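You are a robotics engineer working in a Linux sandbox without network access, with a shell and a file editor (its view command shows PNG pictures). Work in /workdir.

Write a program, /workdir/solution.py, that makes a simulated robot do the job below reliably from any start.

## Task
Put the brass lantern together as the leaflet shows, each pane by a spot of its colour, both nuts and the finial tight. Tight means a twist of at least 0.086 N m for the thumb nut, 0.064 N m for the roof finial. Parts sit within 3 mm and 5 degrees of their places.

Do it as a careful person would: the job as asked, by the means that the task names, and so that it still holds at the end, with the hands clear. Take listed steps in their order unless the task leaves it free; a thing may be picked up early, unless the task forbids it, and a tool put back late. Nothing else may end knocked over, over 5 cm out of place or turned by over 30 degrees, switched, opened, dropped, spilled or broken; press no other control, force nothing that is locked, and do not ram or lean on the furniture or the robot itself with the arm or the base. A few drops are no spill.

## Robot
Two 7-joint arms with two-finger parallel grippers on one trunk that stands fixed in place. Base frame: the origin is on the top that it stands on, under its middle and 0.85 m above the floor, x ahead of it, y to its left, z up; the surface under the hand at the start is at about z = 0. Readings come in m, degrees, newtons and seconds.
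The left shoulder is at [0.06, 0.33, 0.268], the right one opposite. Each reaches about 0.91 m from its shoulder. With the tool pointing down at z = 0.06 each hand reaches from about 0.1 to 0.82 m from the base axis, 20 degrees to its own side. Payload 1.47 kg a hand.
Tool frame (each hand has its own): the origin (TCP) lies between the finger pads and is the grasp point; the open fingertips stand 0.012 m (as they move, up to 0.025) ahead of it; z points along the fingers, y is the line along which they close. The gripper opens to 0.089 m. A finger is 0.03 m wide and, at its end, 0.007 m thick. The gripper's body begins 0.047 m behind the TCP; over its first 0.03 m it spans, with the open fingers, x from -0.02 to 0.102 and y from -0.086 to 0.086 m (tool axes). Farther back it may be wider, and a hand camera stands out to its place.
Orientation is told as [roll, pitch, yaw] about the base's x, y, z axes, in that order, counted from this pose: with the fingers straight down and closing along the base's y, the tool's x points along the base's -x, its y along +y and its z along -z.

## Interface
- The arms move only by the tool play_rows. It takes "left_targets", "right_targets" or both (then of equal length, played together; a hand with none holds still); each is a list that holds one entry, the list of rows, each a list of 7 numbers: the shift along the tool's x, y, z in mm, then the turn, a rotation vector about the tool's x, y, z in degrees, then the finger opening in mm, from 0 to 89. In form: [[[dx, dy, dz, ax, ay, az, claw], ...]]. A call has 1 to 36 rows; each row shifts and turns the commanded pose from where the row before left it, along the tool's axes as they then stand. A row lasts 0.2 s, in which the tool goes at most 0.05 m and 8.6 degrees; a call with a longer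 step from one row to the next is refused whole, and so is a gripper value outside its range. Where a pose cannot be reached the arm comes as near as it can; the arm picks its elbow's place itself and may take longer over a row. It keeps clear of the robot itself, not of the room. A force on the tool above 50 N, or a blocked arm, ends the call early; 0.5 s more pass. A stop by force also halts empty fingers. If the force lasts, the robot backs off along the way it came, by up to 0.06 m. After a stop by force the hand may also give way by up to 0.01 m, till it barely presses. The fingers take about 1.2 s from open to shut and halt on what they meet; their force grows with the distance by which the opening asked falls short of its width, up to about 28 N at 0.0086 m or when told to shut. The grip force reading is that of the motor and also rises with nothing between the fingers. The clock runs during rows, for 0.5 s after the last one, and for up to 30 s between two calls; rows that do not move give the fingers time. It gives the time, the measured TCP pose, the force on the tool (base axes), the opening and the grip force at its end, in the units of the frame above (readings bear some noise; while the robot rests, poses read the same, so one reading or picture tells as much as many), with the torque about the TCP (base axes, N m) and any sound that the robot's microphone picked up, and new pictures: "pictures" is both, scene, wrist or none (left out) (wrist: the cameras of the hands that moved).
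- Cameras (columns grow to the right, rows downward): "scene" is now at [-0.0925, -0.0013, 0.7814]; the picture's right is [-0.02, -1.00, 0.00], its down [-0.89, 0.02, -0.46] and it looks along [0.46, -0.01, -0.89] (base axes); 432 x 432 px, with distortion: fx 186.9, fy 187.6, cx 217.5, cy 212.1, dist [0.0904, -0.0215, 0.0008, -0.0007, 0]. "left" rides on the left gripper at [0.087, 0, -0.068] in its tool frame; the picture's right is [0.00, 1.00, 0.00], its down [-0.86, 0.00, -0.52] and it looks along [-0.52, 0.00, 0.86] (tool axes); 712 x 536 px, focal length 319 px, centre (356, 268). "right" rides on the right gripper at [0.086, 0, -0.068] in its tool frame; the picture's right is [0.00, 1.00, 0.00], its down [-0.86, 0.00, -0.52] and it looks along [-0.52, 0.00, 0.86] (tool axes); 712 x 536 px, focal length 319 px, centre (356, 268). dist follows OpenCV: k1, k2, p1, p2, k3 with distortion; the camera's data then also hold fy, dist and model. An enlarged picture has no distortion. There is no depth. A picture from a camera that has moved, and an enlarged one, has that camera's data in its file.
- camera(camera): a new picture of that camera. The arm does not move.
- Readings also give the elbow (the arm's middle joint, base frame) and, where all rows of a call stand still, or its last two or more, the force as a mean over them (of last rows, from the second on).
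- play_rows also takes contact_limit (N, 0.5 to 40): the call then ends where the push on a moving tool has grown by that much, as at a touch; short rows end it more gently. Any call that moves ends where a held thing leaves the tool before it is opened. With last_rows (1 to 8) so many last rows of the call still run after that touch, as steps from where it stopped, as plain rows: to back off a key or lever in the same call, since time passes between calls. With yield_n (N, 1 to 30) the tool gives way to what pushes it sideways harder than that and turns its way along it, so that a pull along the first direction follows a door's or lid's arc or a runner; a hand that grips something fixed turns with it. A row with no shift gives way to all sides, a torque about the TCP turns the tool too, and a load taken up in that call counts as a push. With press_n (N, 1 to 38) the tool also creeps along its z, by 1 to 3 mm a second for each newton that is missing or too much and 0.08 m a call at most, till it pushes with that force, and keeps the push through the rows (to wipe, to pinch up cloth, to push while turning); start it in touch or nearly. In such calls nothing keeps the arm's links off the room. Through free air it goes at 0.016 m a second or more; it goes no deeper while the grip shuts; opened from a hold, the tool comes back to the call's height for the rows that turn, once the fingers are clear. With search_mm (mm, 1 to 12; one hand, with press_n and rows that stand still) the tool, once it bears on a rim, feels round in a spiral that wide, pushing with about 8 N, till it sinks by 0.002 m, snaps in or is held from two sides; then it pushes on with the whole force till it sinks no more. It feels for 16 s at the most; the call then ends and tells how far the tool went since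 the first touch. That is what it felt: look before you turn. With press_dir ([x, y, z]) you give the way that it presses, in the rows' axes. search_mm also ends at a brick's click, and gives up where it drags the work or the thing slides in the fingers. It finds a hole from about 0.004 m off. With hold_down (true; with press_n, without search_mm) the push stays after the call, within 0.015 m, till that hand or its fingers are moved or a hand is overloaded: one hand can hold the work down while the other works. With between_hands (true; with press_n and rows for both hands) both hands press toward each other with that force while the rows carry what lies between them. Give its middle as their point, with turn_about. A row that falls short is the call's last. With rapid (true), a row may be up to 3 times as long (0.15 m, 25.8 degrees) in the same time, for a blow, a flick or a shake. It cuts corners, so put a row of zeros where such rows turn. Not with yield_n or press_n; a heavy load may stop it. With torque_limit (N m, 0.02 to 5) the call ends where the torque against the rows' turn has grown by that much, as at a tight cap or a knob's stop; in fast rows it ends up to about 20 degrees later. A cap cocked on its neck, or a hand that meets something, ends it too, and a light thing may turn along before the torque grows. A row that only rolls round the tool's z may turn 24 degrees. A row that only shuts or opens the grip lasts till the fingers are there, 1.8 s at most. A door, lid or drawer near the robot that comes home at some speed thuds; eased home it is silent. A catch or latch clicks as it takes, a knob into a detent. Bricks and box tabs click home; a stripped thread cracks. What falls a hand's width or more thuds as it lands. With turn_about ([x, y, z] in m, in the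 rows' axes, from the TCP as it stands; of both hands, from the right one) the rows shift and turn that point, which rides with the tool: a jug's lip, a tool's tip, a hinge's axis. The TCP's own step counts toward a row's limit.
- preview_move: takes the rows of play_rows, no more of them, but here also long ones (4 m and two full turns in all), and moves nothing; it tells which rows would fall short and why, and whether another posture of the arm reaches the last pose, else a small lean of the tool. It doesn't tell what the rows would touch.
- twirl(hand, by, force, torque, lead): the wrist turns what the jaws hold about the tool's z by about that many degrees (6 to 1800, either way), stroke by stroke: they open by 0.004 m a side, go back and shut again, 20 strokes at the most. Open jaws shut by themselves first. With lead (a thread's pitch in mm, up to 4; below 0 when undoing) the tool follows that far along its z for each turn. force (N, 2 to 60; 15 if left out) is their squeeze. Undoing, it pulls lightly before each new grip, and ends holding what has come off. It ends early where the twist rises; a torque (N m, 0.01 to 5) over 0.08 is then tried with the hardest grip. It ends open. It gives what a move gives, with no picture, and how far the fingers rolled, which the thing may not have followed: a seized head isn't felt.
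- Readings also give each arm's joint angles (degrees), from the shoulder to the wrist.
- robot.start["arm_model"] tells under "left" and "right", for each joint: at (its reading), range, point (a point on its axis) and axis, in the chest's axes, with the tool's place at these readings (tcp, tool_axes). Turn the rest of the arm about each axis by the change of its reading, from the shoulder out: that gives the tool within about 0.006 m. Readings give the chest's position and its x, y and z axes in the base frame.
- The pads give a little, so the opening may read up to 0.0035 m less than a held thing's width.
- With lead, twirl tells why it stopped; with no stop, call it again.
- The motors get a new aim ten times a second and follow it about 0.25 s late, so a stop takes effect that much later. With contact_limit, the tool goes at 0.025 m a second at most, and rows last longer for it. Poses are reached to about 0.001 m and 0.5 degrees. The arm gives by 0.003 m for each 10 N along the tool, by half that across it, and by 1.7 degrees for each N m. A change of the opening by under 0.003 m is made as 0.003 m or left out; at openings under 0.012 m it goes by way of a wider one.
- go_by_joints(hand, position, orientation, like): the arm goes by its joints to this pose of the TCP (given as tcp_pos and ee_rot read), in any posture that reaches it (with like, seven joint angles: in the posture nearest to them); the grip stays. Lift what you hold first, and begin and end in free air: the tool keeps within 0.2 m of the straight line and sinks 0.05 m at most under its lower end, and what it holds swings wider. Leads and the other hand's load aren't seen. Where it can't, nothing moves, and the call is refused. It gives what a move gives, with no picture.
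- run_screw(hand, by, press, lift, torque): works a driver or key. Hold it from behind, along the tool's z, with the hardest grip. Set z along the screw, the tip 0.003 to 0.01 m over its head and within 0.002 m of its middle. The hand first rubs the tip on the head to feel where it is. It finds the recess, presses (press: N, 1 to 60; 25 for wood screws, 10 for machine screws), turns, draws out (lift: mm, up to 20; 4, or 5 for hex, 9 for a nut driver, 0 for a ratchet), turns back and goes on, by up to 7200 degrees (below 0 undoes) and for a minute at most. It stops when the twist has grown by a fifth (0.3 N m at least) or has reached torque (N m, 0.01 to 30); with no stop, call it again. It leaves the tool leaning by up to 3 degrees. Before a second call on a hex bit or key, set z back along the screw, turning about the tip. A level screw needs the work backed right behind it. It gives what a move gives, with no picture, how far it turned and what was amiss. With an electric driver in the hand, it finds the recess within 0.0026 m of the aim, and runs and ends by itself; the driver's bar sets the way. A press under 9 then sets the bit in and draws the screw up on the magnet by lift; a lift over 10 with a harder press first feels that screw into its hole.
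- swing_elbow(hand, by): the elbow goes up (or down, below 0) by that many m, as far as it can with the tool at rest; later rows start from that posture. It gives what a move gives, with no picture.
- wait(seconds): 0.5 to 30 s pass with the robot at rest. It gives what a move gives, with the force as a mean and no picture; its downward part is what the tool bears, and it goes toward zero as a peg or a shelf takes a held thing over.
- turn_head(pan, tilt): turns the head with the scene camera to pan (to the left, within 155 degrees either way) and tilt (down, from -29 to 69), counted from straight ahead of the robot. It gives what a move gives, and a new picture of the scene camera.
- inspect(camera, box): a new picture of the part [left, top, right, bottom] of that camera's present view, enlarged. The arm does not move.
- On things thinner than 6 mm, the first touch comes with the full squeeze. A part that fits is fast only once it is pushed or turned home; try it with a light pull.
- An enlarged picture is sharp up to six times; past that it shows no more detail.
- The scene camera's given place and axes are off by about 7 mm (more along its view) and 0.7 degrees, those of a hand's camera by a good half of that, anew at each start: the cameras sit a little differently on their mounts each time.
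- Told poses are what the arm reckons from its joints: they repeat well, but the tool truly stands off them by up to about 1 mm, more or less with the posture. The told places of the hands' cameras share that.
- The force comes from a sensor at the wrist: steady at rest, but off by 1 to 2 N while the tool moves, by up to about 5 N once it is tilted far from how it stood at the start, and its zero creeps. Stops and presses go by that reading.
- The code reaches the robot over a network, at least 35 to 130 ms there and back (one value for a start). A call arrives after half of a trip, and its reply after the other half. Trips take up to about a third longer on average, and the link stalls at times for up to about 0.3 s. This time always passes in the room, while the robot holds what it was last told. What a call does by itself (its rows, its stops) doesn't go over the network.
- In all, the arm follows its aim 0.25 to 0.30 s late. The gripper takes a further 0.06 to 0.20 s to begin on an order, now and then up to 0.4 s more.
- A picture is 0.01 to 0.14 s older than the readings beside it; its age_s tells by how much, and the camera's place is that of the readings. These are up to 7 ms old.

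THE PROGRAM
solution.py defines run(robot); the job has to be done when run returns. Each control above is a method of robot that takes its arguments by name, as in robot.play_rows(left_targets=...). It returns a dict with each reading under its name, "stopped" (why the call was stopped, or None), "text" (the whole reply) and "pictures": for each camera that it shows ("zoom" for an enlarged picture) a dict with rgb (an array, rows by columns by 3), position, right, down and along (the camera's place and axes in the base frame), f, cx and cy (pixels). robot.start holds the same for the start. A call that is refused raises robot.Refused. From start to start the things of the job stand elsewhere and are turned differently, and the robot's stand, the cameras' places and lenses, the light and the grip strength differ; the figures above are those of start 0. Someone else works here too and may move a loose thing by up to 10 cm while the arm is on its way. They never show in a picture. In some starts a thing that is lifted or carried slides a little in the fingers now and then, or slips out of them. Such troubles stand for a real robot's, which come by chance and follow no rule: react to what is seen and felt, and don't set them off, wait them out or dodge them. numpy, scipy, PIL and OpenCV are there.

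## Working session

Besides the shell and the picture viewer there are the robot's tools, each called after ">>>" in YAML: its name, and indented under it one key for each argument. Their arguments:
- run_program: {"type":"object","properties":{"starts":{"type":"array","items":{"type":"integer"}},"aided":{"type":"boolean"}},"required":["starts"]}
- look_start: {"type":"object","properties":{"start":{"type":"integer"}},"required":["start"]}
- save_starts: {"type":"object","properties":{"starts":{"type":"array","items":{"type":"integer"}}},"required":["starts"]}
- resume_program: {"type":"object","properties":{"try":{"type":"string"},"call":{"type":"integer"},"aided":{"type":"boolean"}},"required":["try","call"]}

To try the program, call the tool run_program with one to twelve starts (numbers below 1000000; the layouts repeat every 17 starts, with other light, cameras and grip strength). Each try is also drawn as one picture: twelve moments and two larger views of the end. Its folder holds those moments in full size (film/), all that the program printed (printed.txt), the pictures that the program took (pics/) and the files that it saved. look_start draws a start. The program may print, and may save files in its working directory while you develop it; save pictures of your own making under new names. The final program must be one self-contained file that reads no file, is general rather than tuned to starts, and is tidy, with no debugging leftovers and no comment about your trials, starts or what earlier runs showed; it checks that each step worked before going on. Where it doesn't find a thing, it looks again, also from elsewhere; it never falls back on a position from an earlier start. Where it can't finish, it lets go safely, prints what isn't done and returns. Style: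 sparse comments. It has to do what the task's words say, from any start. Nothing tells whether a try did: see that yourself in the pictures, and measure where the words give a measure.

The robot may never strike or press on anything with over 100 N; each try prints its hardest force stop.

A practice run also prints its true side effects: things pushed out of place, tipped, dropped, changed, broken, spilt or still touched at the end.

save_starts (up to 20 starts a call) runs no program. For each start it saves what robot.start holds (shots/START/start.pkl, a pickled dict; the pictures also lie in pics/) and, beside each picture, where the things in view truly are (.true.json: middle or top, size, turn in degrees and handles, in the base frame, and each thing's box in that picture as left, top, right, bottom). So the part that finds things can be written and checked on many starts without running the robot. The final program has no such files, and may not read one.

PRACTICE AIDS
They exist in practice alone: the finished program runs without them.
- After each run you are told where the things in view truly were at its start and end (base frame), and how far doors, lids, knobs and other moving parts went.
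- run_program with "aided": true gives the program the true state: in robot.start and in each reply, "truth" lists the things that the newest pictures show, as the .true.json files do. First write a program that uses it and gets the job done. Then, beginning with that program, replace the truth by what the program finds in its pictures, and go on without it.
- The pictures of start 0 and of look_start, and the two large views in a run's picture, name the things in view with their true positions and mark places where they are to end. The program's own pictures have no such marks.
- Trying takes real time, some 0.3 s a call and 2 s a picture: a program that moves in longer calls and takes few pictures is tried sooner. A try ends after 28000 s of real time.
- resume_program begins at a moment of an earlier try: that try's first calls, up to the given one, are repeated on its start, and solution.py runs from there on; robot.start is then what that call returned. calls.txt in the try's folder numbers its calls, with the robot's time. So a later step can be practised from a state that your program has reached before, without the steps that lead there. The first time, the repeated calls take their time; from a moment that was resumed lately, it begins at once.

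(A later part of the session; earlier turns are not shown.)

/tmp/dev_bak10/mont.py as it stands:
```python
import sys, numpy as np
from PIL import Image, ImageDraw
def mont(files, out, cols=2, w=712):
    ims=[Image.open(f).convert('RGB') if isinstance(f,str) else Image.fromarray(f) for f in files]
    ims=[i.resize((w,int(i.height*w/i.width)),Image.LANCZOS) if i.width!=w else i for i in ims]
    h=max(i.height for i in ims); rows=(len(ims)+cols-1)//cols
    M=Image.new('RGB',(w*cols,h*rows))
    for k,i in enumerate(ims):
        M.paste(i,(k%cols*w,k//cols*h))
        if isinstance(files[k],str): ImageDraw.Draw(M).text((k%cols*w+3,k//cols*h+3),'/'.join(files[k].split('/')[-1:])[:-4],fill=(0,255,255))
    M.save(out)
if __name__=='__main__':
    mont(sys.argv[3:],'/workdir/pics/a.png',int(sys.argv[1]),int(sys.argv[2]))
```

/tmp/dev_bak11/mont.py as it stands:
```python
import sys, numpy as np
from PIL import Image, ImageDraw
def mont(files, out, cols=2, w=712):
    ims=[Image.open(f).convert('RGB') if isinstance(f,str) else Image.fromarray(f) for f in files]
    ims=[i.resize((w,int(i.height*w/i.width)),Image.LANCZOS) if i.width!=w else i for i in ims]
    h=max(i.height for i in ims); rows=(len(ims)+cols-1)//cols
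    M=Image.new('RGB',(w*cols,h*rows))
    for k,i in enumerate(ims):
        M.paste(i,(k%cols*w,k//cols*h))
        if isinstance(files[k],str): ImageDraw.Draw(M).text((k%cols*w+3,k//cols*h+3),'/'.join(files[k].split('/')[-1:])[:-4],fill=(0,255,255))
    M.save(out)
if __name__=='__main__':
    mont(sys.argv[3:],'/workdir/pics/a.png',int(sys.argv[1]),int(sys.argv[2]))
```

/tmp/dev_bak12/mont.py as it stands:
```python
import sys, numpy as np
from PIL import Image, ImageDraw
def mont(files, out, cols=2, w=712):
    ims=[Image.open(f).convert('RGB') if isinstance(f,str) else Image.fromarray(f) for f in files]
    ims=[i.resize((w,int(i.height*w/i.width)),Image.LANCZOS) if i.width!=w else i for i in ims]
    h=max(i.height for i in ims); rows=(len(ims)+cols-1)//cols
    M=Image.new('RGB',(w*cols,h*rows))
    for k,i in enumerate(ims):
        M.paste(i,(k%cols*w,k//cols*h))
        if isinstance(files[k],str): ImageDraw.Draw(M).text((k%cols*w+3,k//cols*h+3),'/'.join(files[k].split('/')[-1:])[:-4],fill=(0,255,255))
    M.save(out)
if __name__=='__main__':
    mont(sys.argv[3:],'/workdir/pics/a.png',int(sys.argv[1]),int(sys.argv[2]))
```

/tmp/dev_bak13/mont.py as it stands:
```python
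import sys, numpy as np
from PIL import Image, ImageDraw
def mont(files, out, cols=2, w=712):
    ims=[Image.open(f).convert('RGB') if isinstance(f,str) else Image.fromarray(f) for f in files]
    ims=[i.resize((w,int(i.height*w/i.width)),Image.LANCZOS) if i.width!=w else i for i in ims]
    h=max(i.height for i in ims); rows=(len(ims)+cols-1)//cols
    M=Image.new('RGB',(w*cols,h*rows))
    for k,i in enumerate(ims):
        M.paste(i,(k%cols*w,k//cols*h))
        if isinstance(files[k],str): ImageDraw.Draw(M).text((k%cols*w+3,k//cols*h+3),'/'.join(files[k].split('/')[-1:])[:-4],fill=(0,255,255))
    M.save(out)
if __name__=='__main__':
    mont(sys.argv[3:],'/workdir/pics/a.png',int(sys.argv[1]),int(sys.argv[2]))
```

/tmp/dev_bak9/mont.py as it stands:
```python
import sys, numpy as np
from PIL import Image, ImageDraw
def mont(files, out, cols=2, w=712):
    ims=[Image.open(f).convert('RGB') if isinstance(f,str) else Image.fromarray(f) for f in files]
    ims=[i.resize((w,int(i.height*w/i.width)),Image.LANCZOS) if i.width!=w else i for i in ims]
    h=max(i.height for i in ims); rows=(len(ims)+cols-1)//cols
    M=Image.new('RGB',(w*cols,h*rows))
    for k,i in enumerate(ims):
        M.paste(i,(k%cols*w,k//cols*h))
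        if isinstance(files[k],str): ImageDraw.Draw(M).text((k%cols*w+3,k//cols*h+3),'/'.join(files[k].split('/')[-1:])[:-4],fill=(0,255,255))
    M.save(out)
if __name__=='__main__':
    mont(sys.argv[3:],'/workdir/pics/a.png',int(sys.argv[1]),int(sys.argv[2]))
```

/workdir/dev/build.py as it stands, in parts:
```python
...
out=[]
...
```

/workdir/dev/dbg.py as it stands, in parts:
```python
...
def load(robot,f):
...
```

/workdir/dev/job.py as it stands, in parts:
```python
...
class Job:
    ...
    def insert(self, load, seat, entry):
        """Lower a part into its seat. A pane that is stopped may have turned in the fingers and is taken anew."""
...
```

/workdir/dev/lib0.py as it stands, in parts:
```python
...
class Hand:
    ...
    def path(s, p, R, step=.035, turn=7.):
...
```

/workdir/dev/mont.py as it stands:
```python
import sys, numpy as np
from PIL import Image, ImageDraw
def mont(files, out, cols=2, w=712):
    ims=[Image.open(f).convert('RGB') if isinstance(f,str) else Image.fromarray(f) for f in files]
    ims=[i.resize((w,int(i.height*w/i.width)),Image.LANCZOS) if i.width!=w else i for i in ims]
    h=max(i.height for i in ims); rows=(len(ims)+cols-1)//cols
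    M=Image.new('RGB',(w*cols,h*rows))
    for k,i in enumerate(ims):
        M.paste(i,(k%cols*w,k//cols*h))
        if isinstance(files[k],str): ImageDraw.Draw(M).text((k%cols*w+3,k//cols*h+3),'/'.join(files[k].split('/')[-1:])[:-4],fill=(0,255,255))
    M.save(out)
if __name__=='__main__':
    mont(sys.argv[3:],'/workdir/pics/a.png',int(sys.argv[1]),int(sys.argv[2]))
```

View /workdir/pics/a.png

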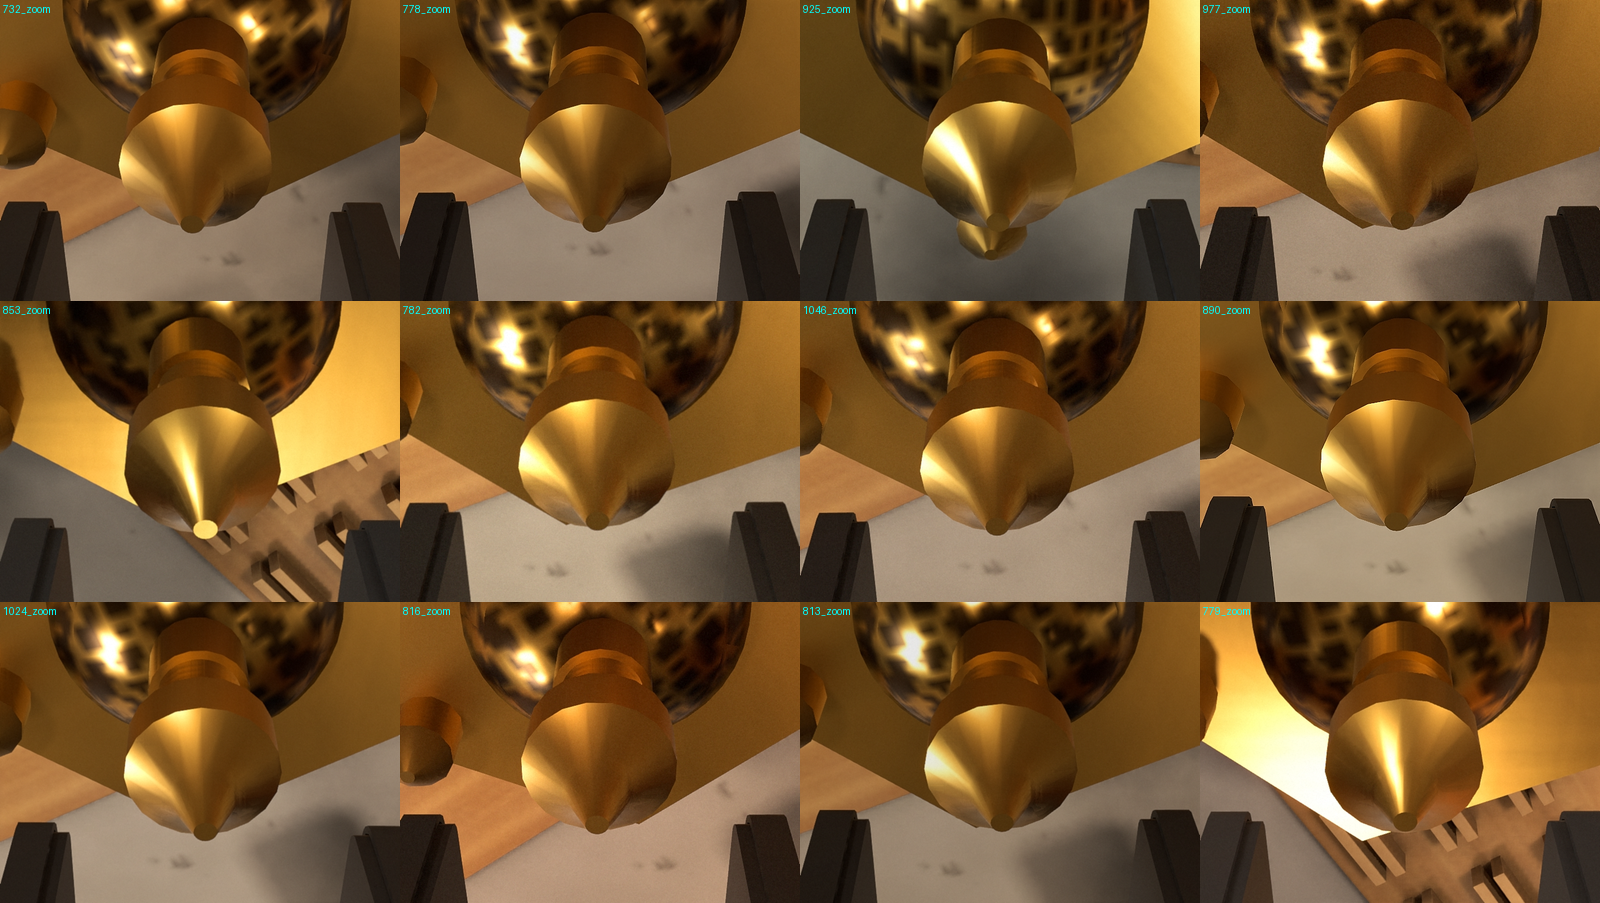

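```bash
cd /workdir/runs; cat > /tmp/inside.py <<'E'
import sys,glob,json,re,numpy as np,cv2
sys.path.insert(0,'/workdir/dev')
from mont import mont
run=sys.argv[1]; out=[]
for s in map(int,sys.argv[2:]):
    fs=sorted(glob.glob(f'{run}_start{s}/pics/*_zoom.png'),key=lambda f:int(re.findall(r'(\d+)_zoom',f)[0]))
    for f in fs[::-1]:
        im=cv2.imread(f)[...,::-1].astype(float)+4; r,g,b=np.log(im).transpose(2,0,1)
        j=json.load(open(f[:-4]+'.json')); ff=j.get('f') or j.get('fx')
        red=((r-g>.7)&(g-b<.15)).mean(); gr=((g-r>.15)&(g-b>.12)).mean(); bl=((b-g>.25)&(b-r>.2)).mean()
        if min(red,gr,bl)>.004 and j['position'][2]>.33 and ff>600: out.append(f); print(s,f,round(ff),j['position']); break
mont(out,'/workdir/pics/a.png',4,480)
E
python /tmp/inside.py 060 $(seq 150 161)
```

```text
150 060_start150/pics/074_zoom.png 825 [0.3485, -0.0965, 0.3387]
151 060_start151/pics/519_zoom.png 796 [0.2857, 0.0791, 0.4032]
152 060_start152/pics/637_zoom.png 780 [0.2793, -0.0824, 0.4013]
153 060_start153/pics/627_zoom.png 685 [0.2884, 0.0255, 0.4006]
154 060_start154/pics/582_zoom.png 702 [0.2911, -0.1015, 0.4017]
155 060_start155/pics/075_zoom.png 819 [0.3462, 0.0045, 0.3378]
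156 060_start156/pics/739_zoom.png 804 [0.2983, 0.053, 0.4015]
157 060_start157/pics/674_zoom.png 659 [0.2783, 0.0134, 0.4007]
158 060_start158/pics/595_zoom.png 671 [0.3061, 0.008, 0.4009]
159 060_start159/pics/561_zoom.png 736 [0.2836, 0.0246, 0.4016]
160 060_start160/pics/596_zoom.png 780 [0.2956, 0.0021, 0.4017]
161 060_start161/pics/079_zoom.png 721 [0.429, -0.0013, 0.3382]
```

View /workdir/pics/a.png

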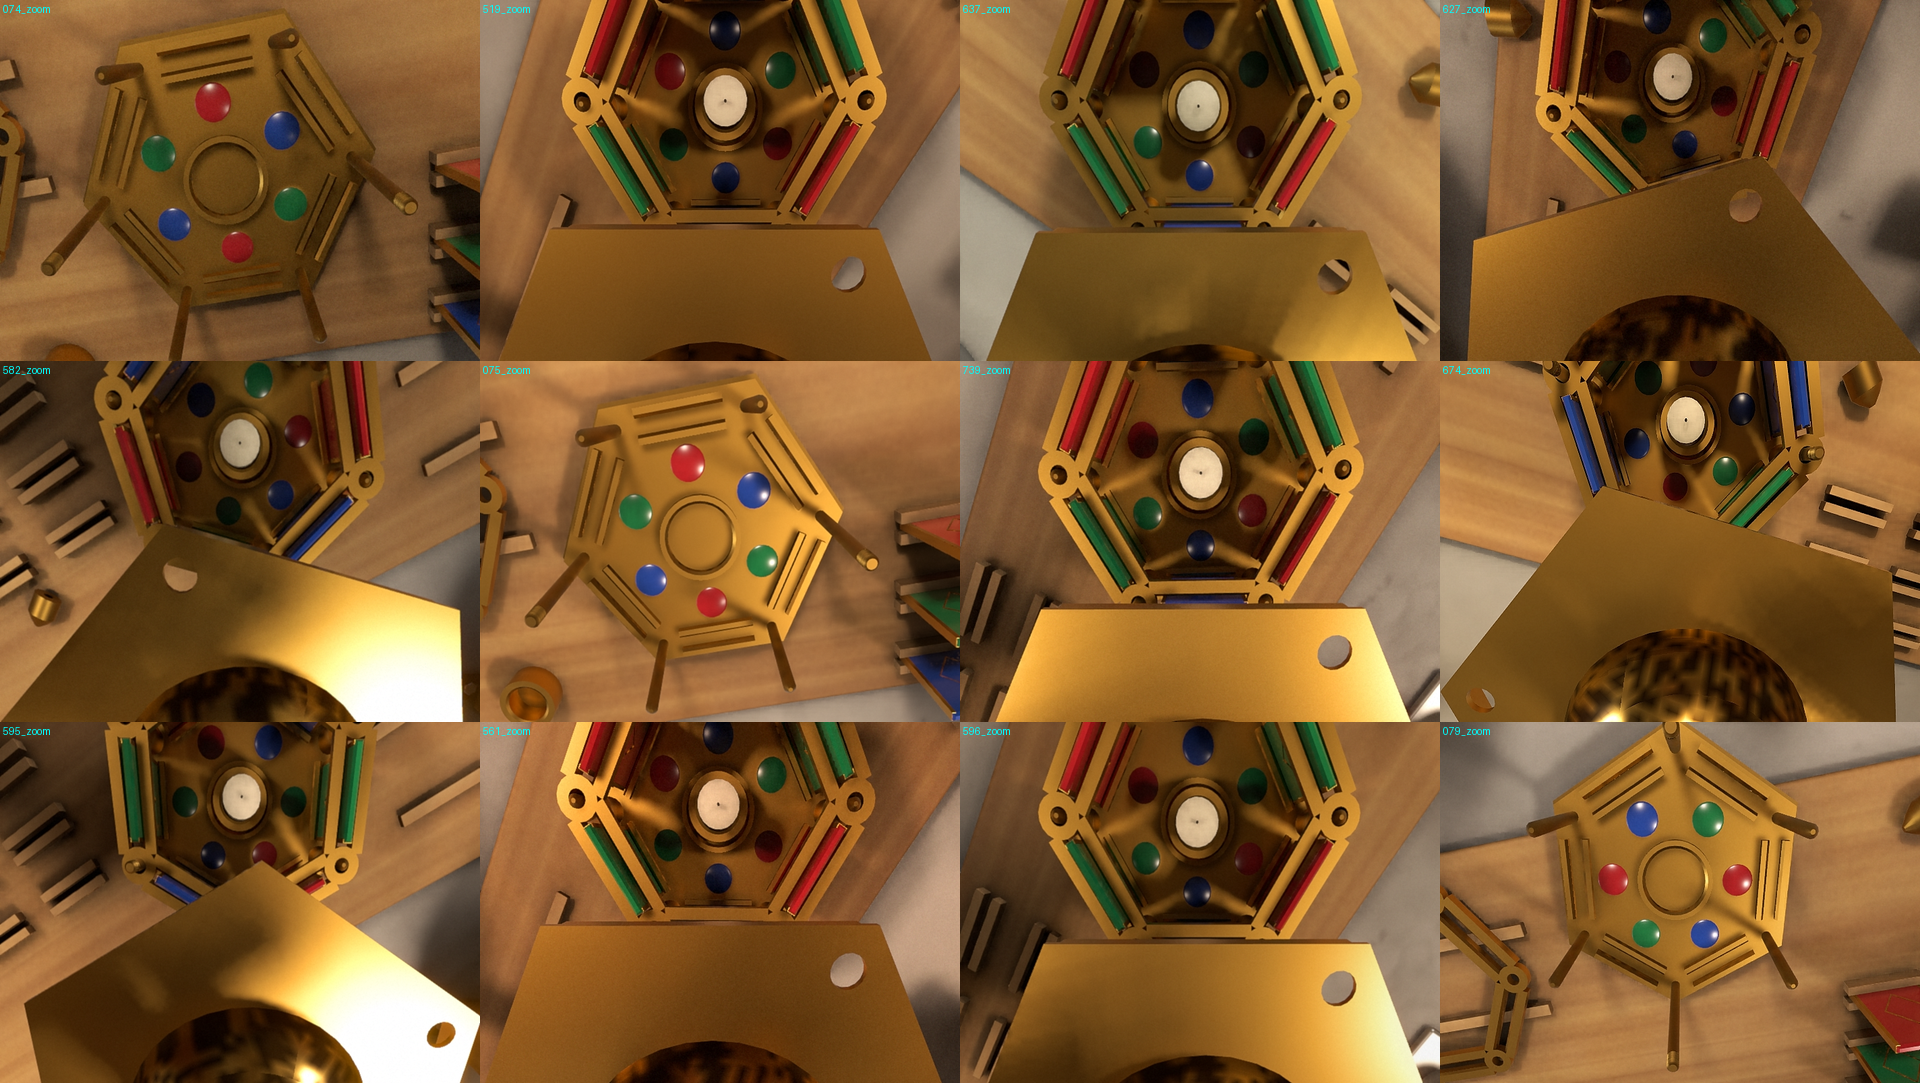

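```bash
cd /workdir/runs; cat > /tmp/inside2.py <<'E'
import sys,glob,json,re
sys.path.insert(0,'/workdir/dev')
from mont import mont
out=[]
for s in (150,155,161):
    fs=sorted(glob.glob(f'060_start{s}/pics/*_zoom.png'),key=lambda f:int(re.findall(r'(\d+)_zoom',f)[0]))
    out.append([f for f in fs if .399<json.load(open(f[:-4]+'.json'))['position'][2]<.406 and 640<json.load(open(f[:-4]+'.json'))['f']<900][-1])
out+=[sorted(glob.glob(f'060_start{s}/film/11_*.png'))[0] for s in (153,158,159)]
print(out); mont(out,'/workdir/pics/a.png',3,600)
E
python /tmp/inside2.py; cmp /workdir/solution.py 060_start150/solution.py && echo same
```

```text
['060_start150/pics/528_zoom.png', '060_start155/pics/516_zoom.png', '060_start161/pics/533_zoom.png', '060_start153/film/11_2442s.png', '060_start158/film/11_2588s.png', '060_start159/film/11_2058s.png']
same
```

View /workdir/pics/a.png

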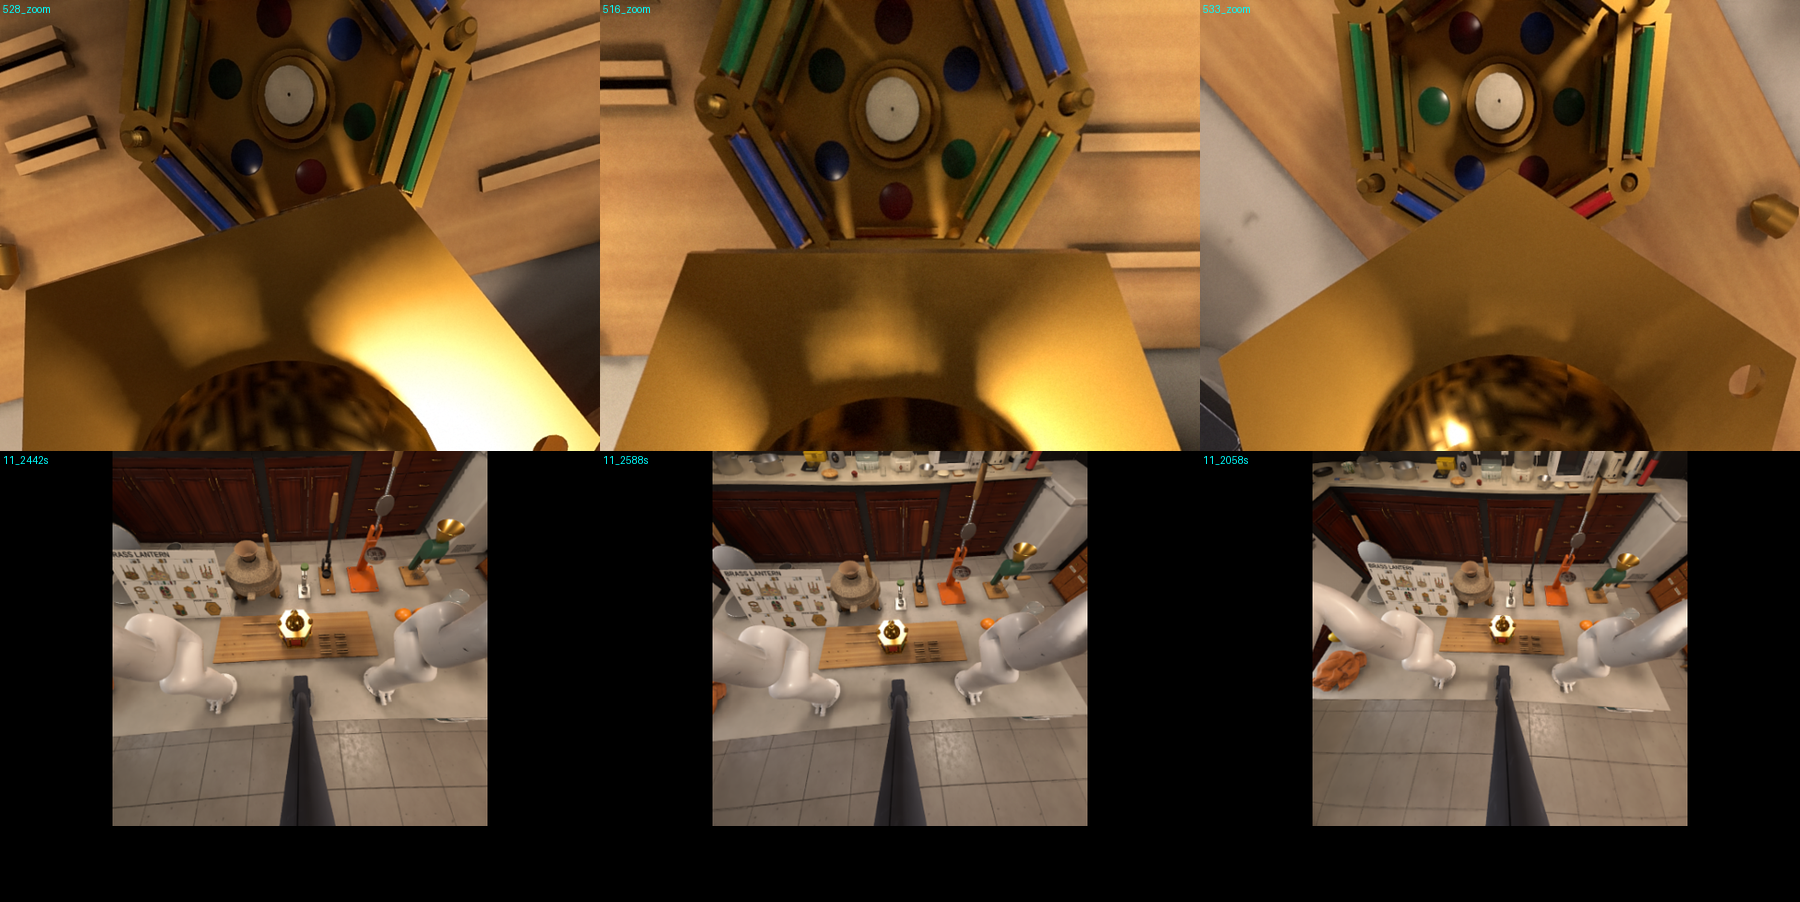

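View /workdir/runs/060_start153/film.png

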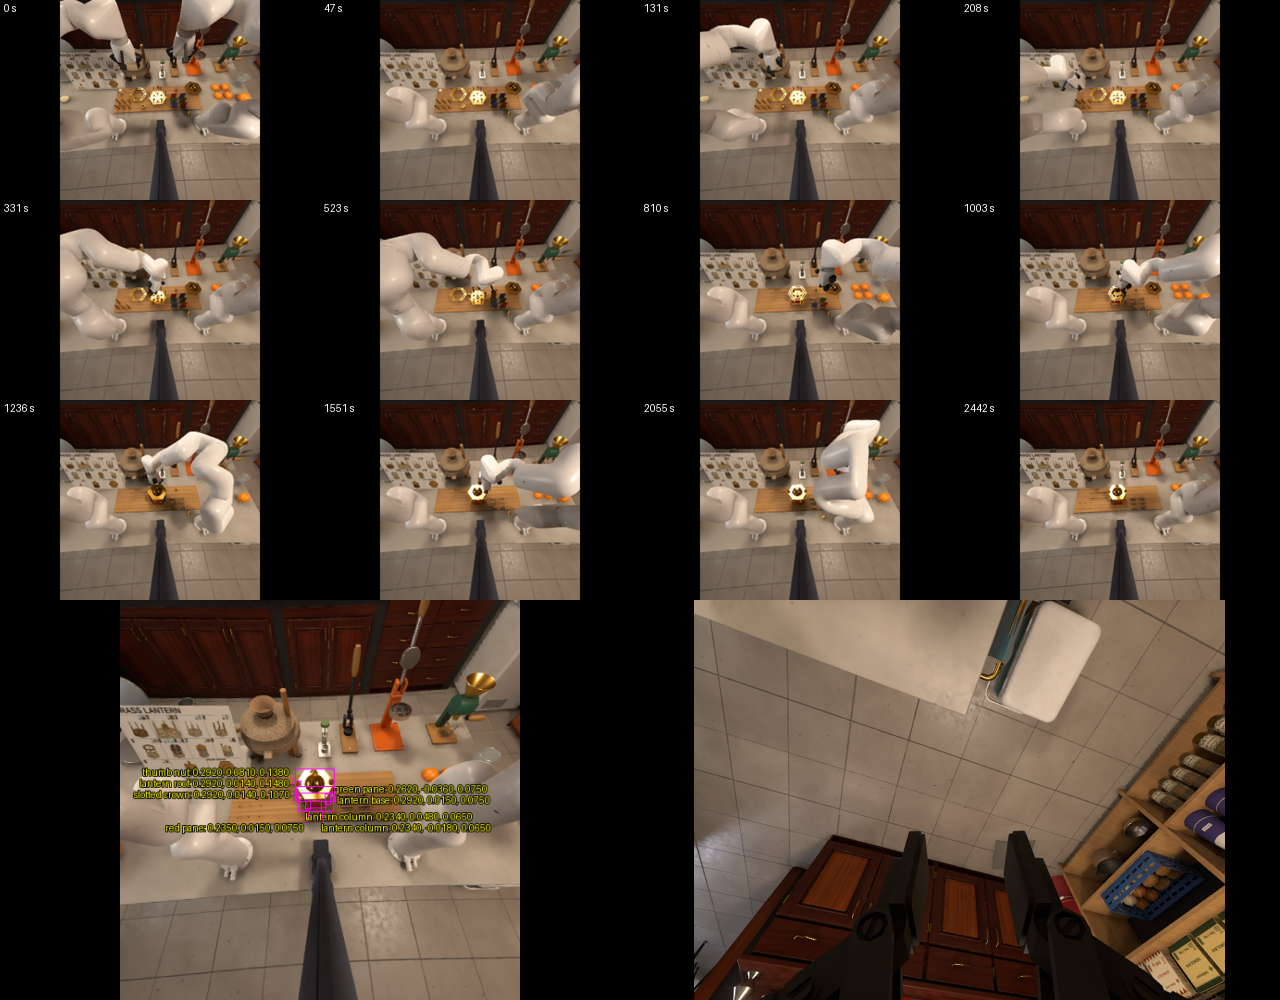

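```bash
cd /workdir/runs/060_start153; grep -n -A4 twirl calls.txt | grep -v "twirl\|play_rows\|^--" | head; ls pics/*_zoom.png | sort -V | tail -26 | tr '\n' ' '; python ../../dev/mont.py 7 260 $(ls pics/*_zoom.png | sort -V | tail -42)
```

```text
705-705 1649.3 s inspect
789-789 1995.8 s inspect
907-907 2432.7 s inspect
pics/818_zoom.png pics/830_zoom.png pics/839_zoom.png pics/841_zoom.png pics/842_zoom.png pics/855_zoom.png pics/859_zoom.png pics/862_zoom.png pics/871_zoom.png pics/881_zoom.png pics/885_zoom.png pics/895_zoom.png pics/899_zoom.png pics/901_zoom.png pics/904_zoom.png pics/908_zoom.png pics/918_zoom.png pics/926_zoom.png pics/928_zoom.png pics/933_zoom.png pics/943_zoom.png pics/953_zoom.png pics/962_zoom.png pics/964_zoom.png pics/965_zoom.png pics/977_zoom.png 
```

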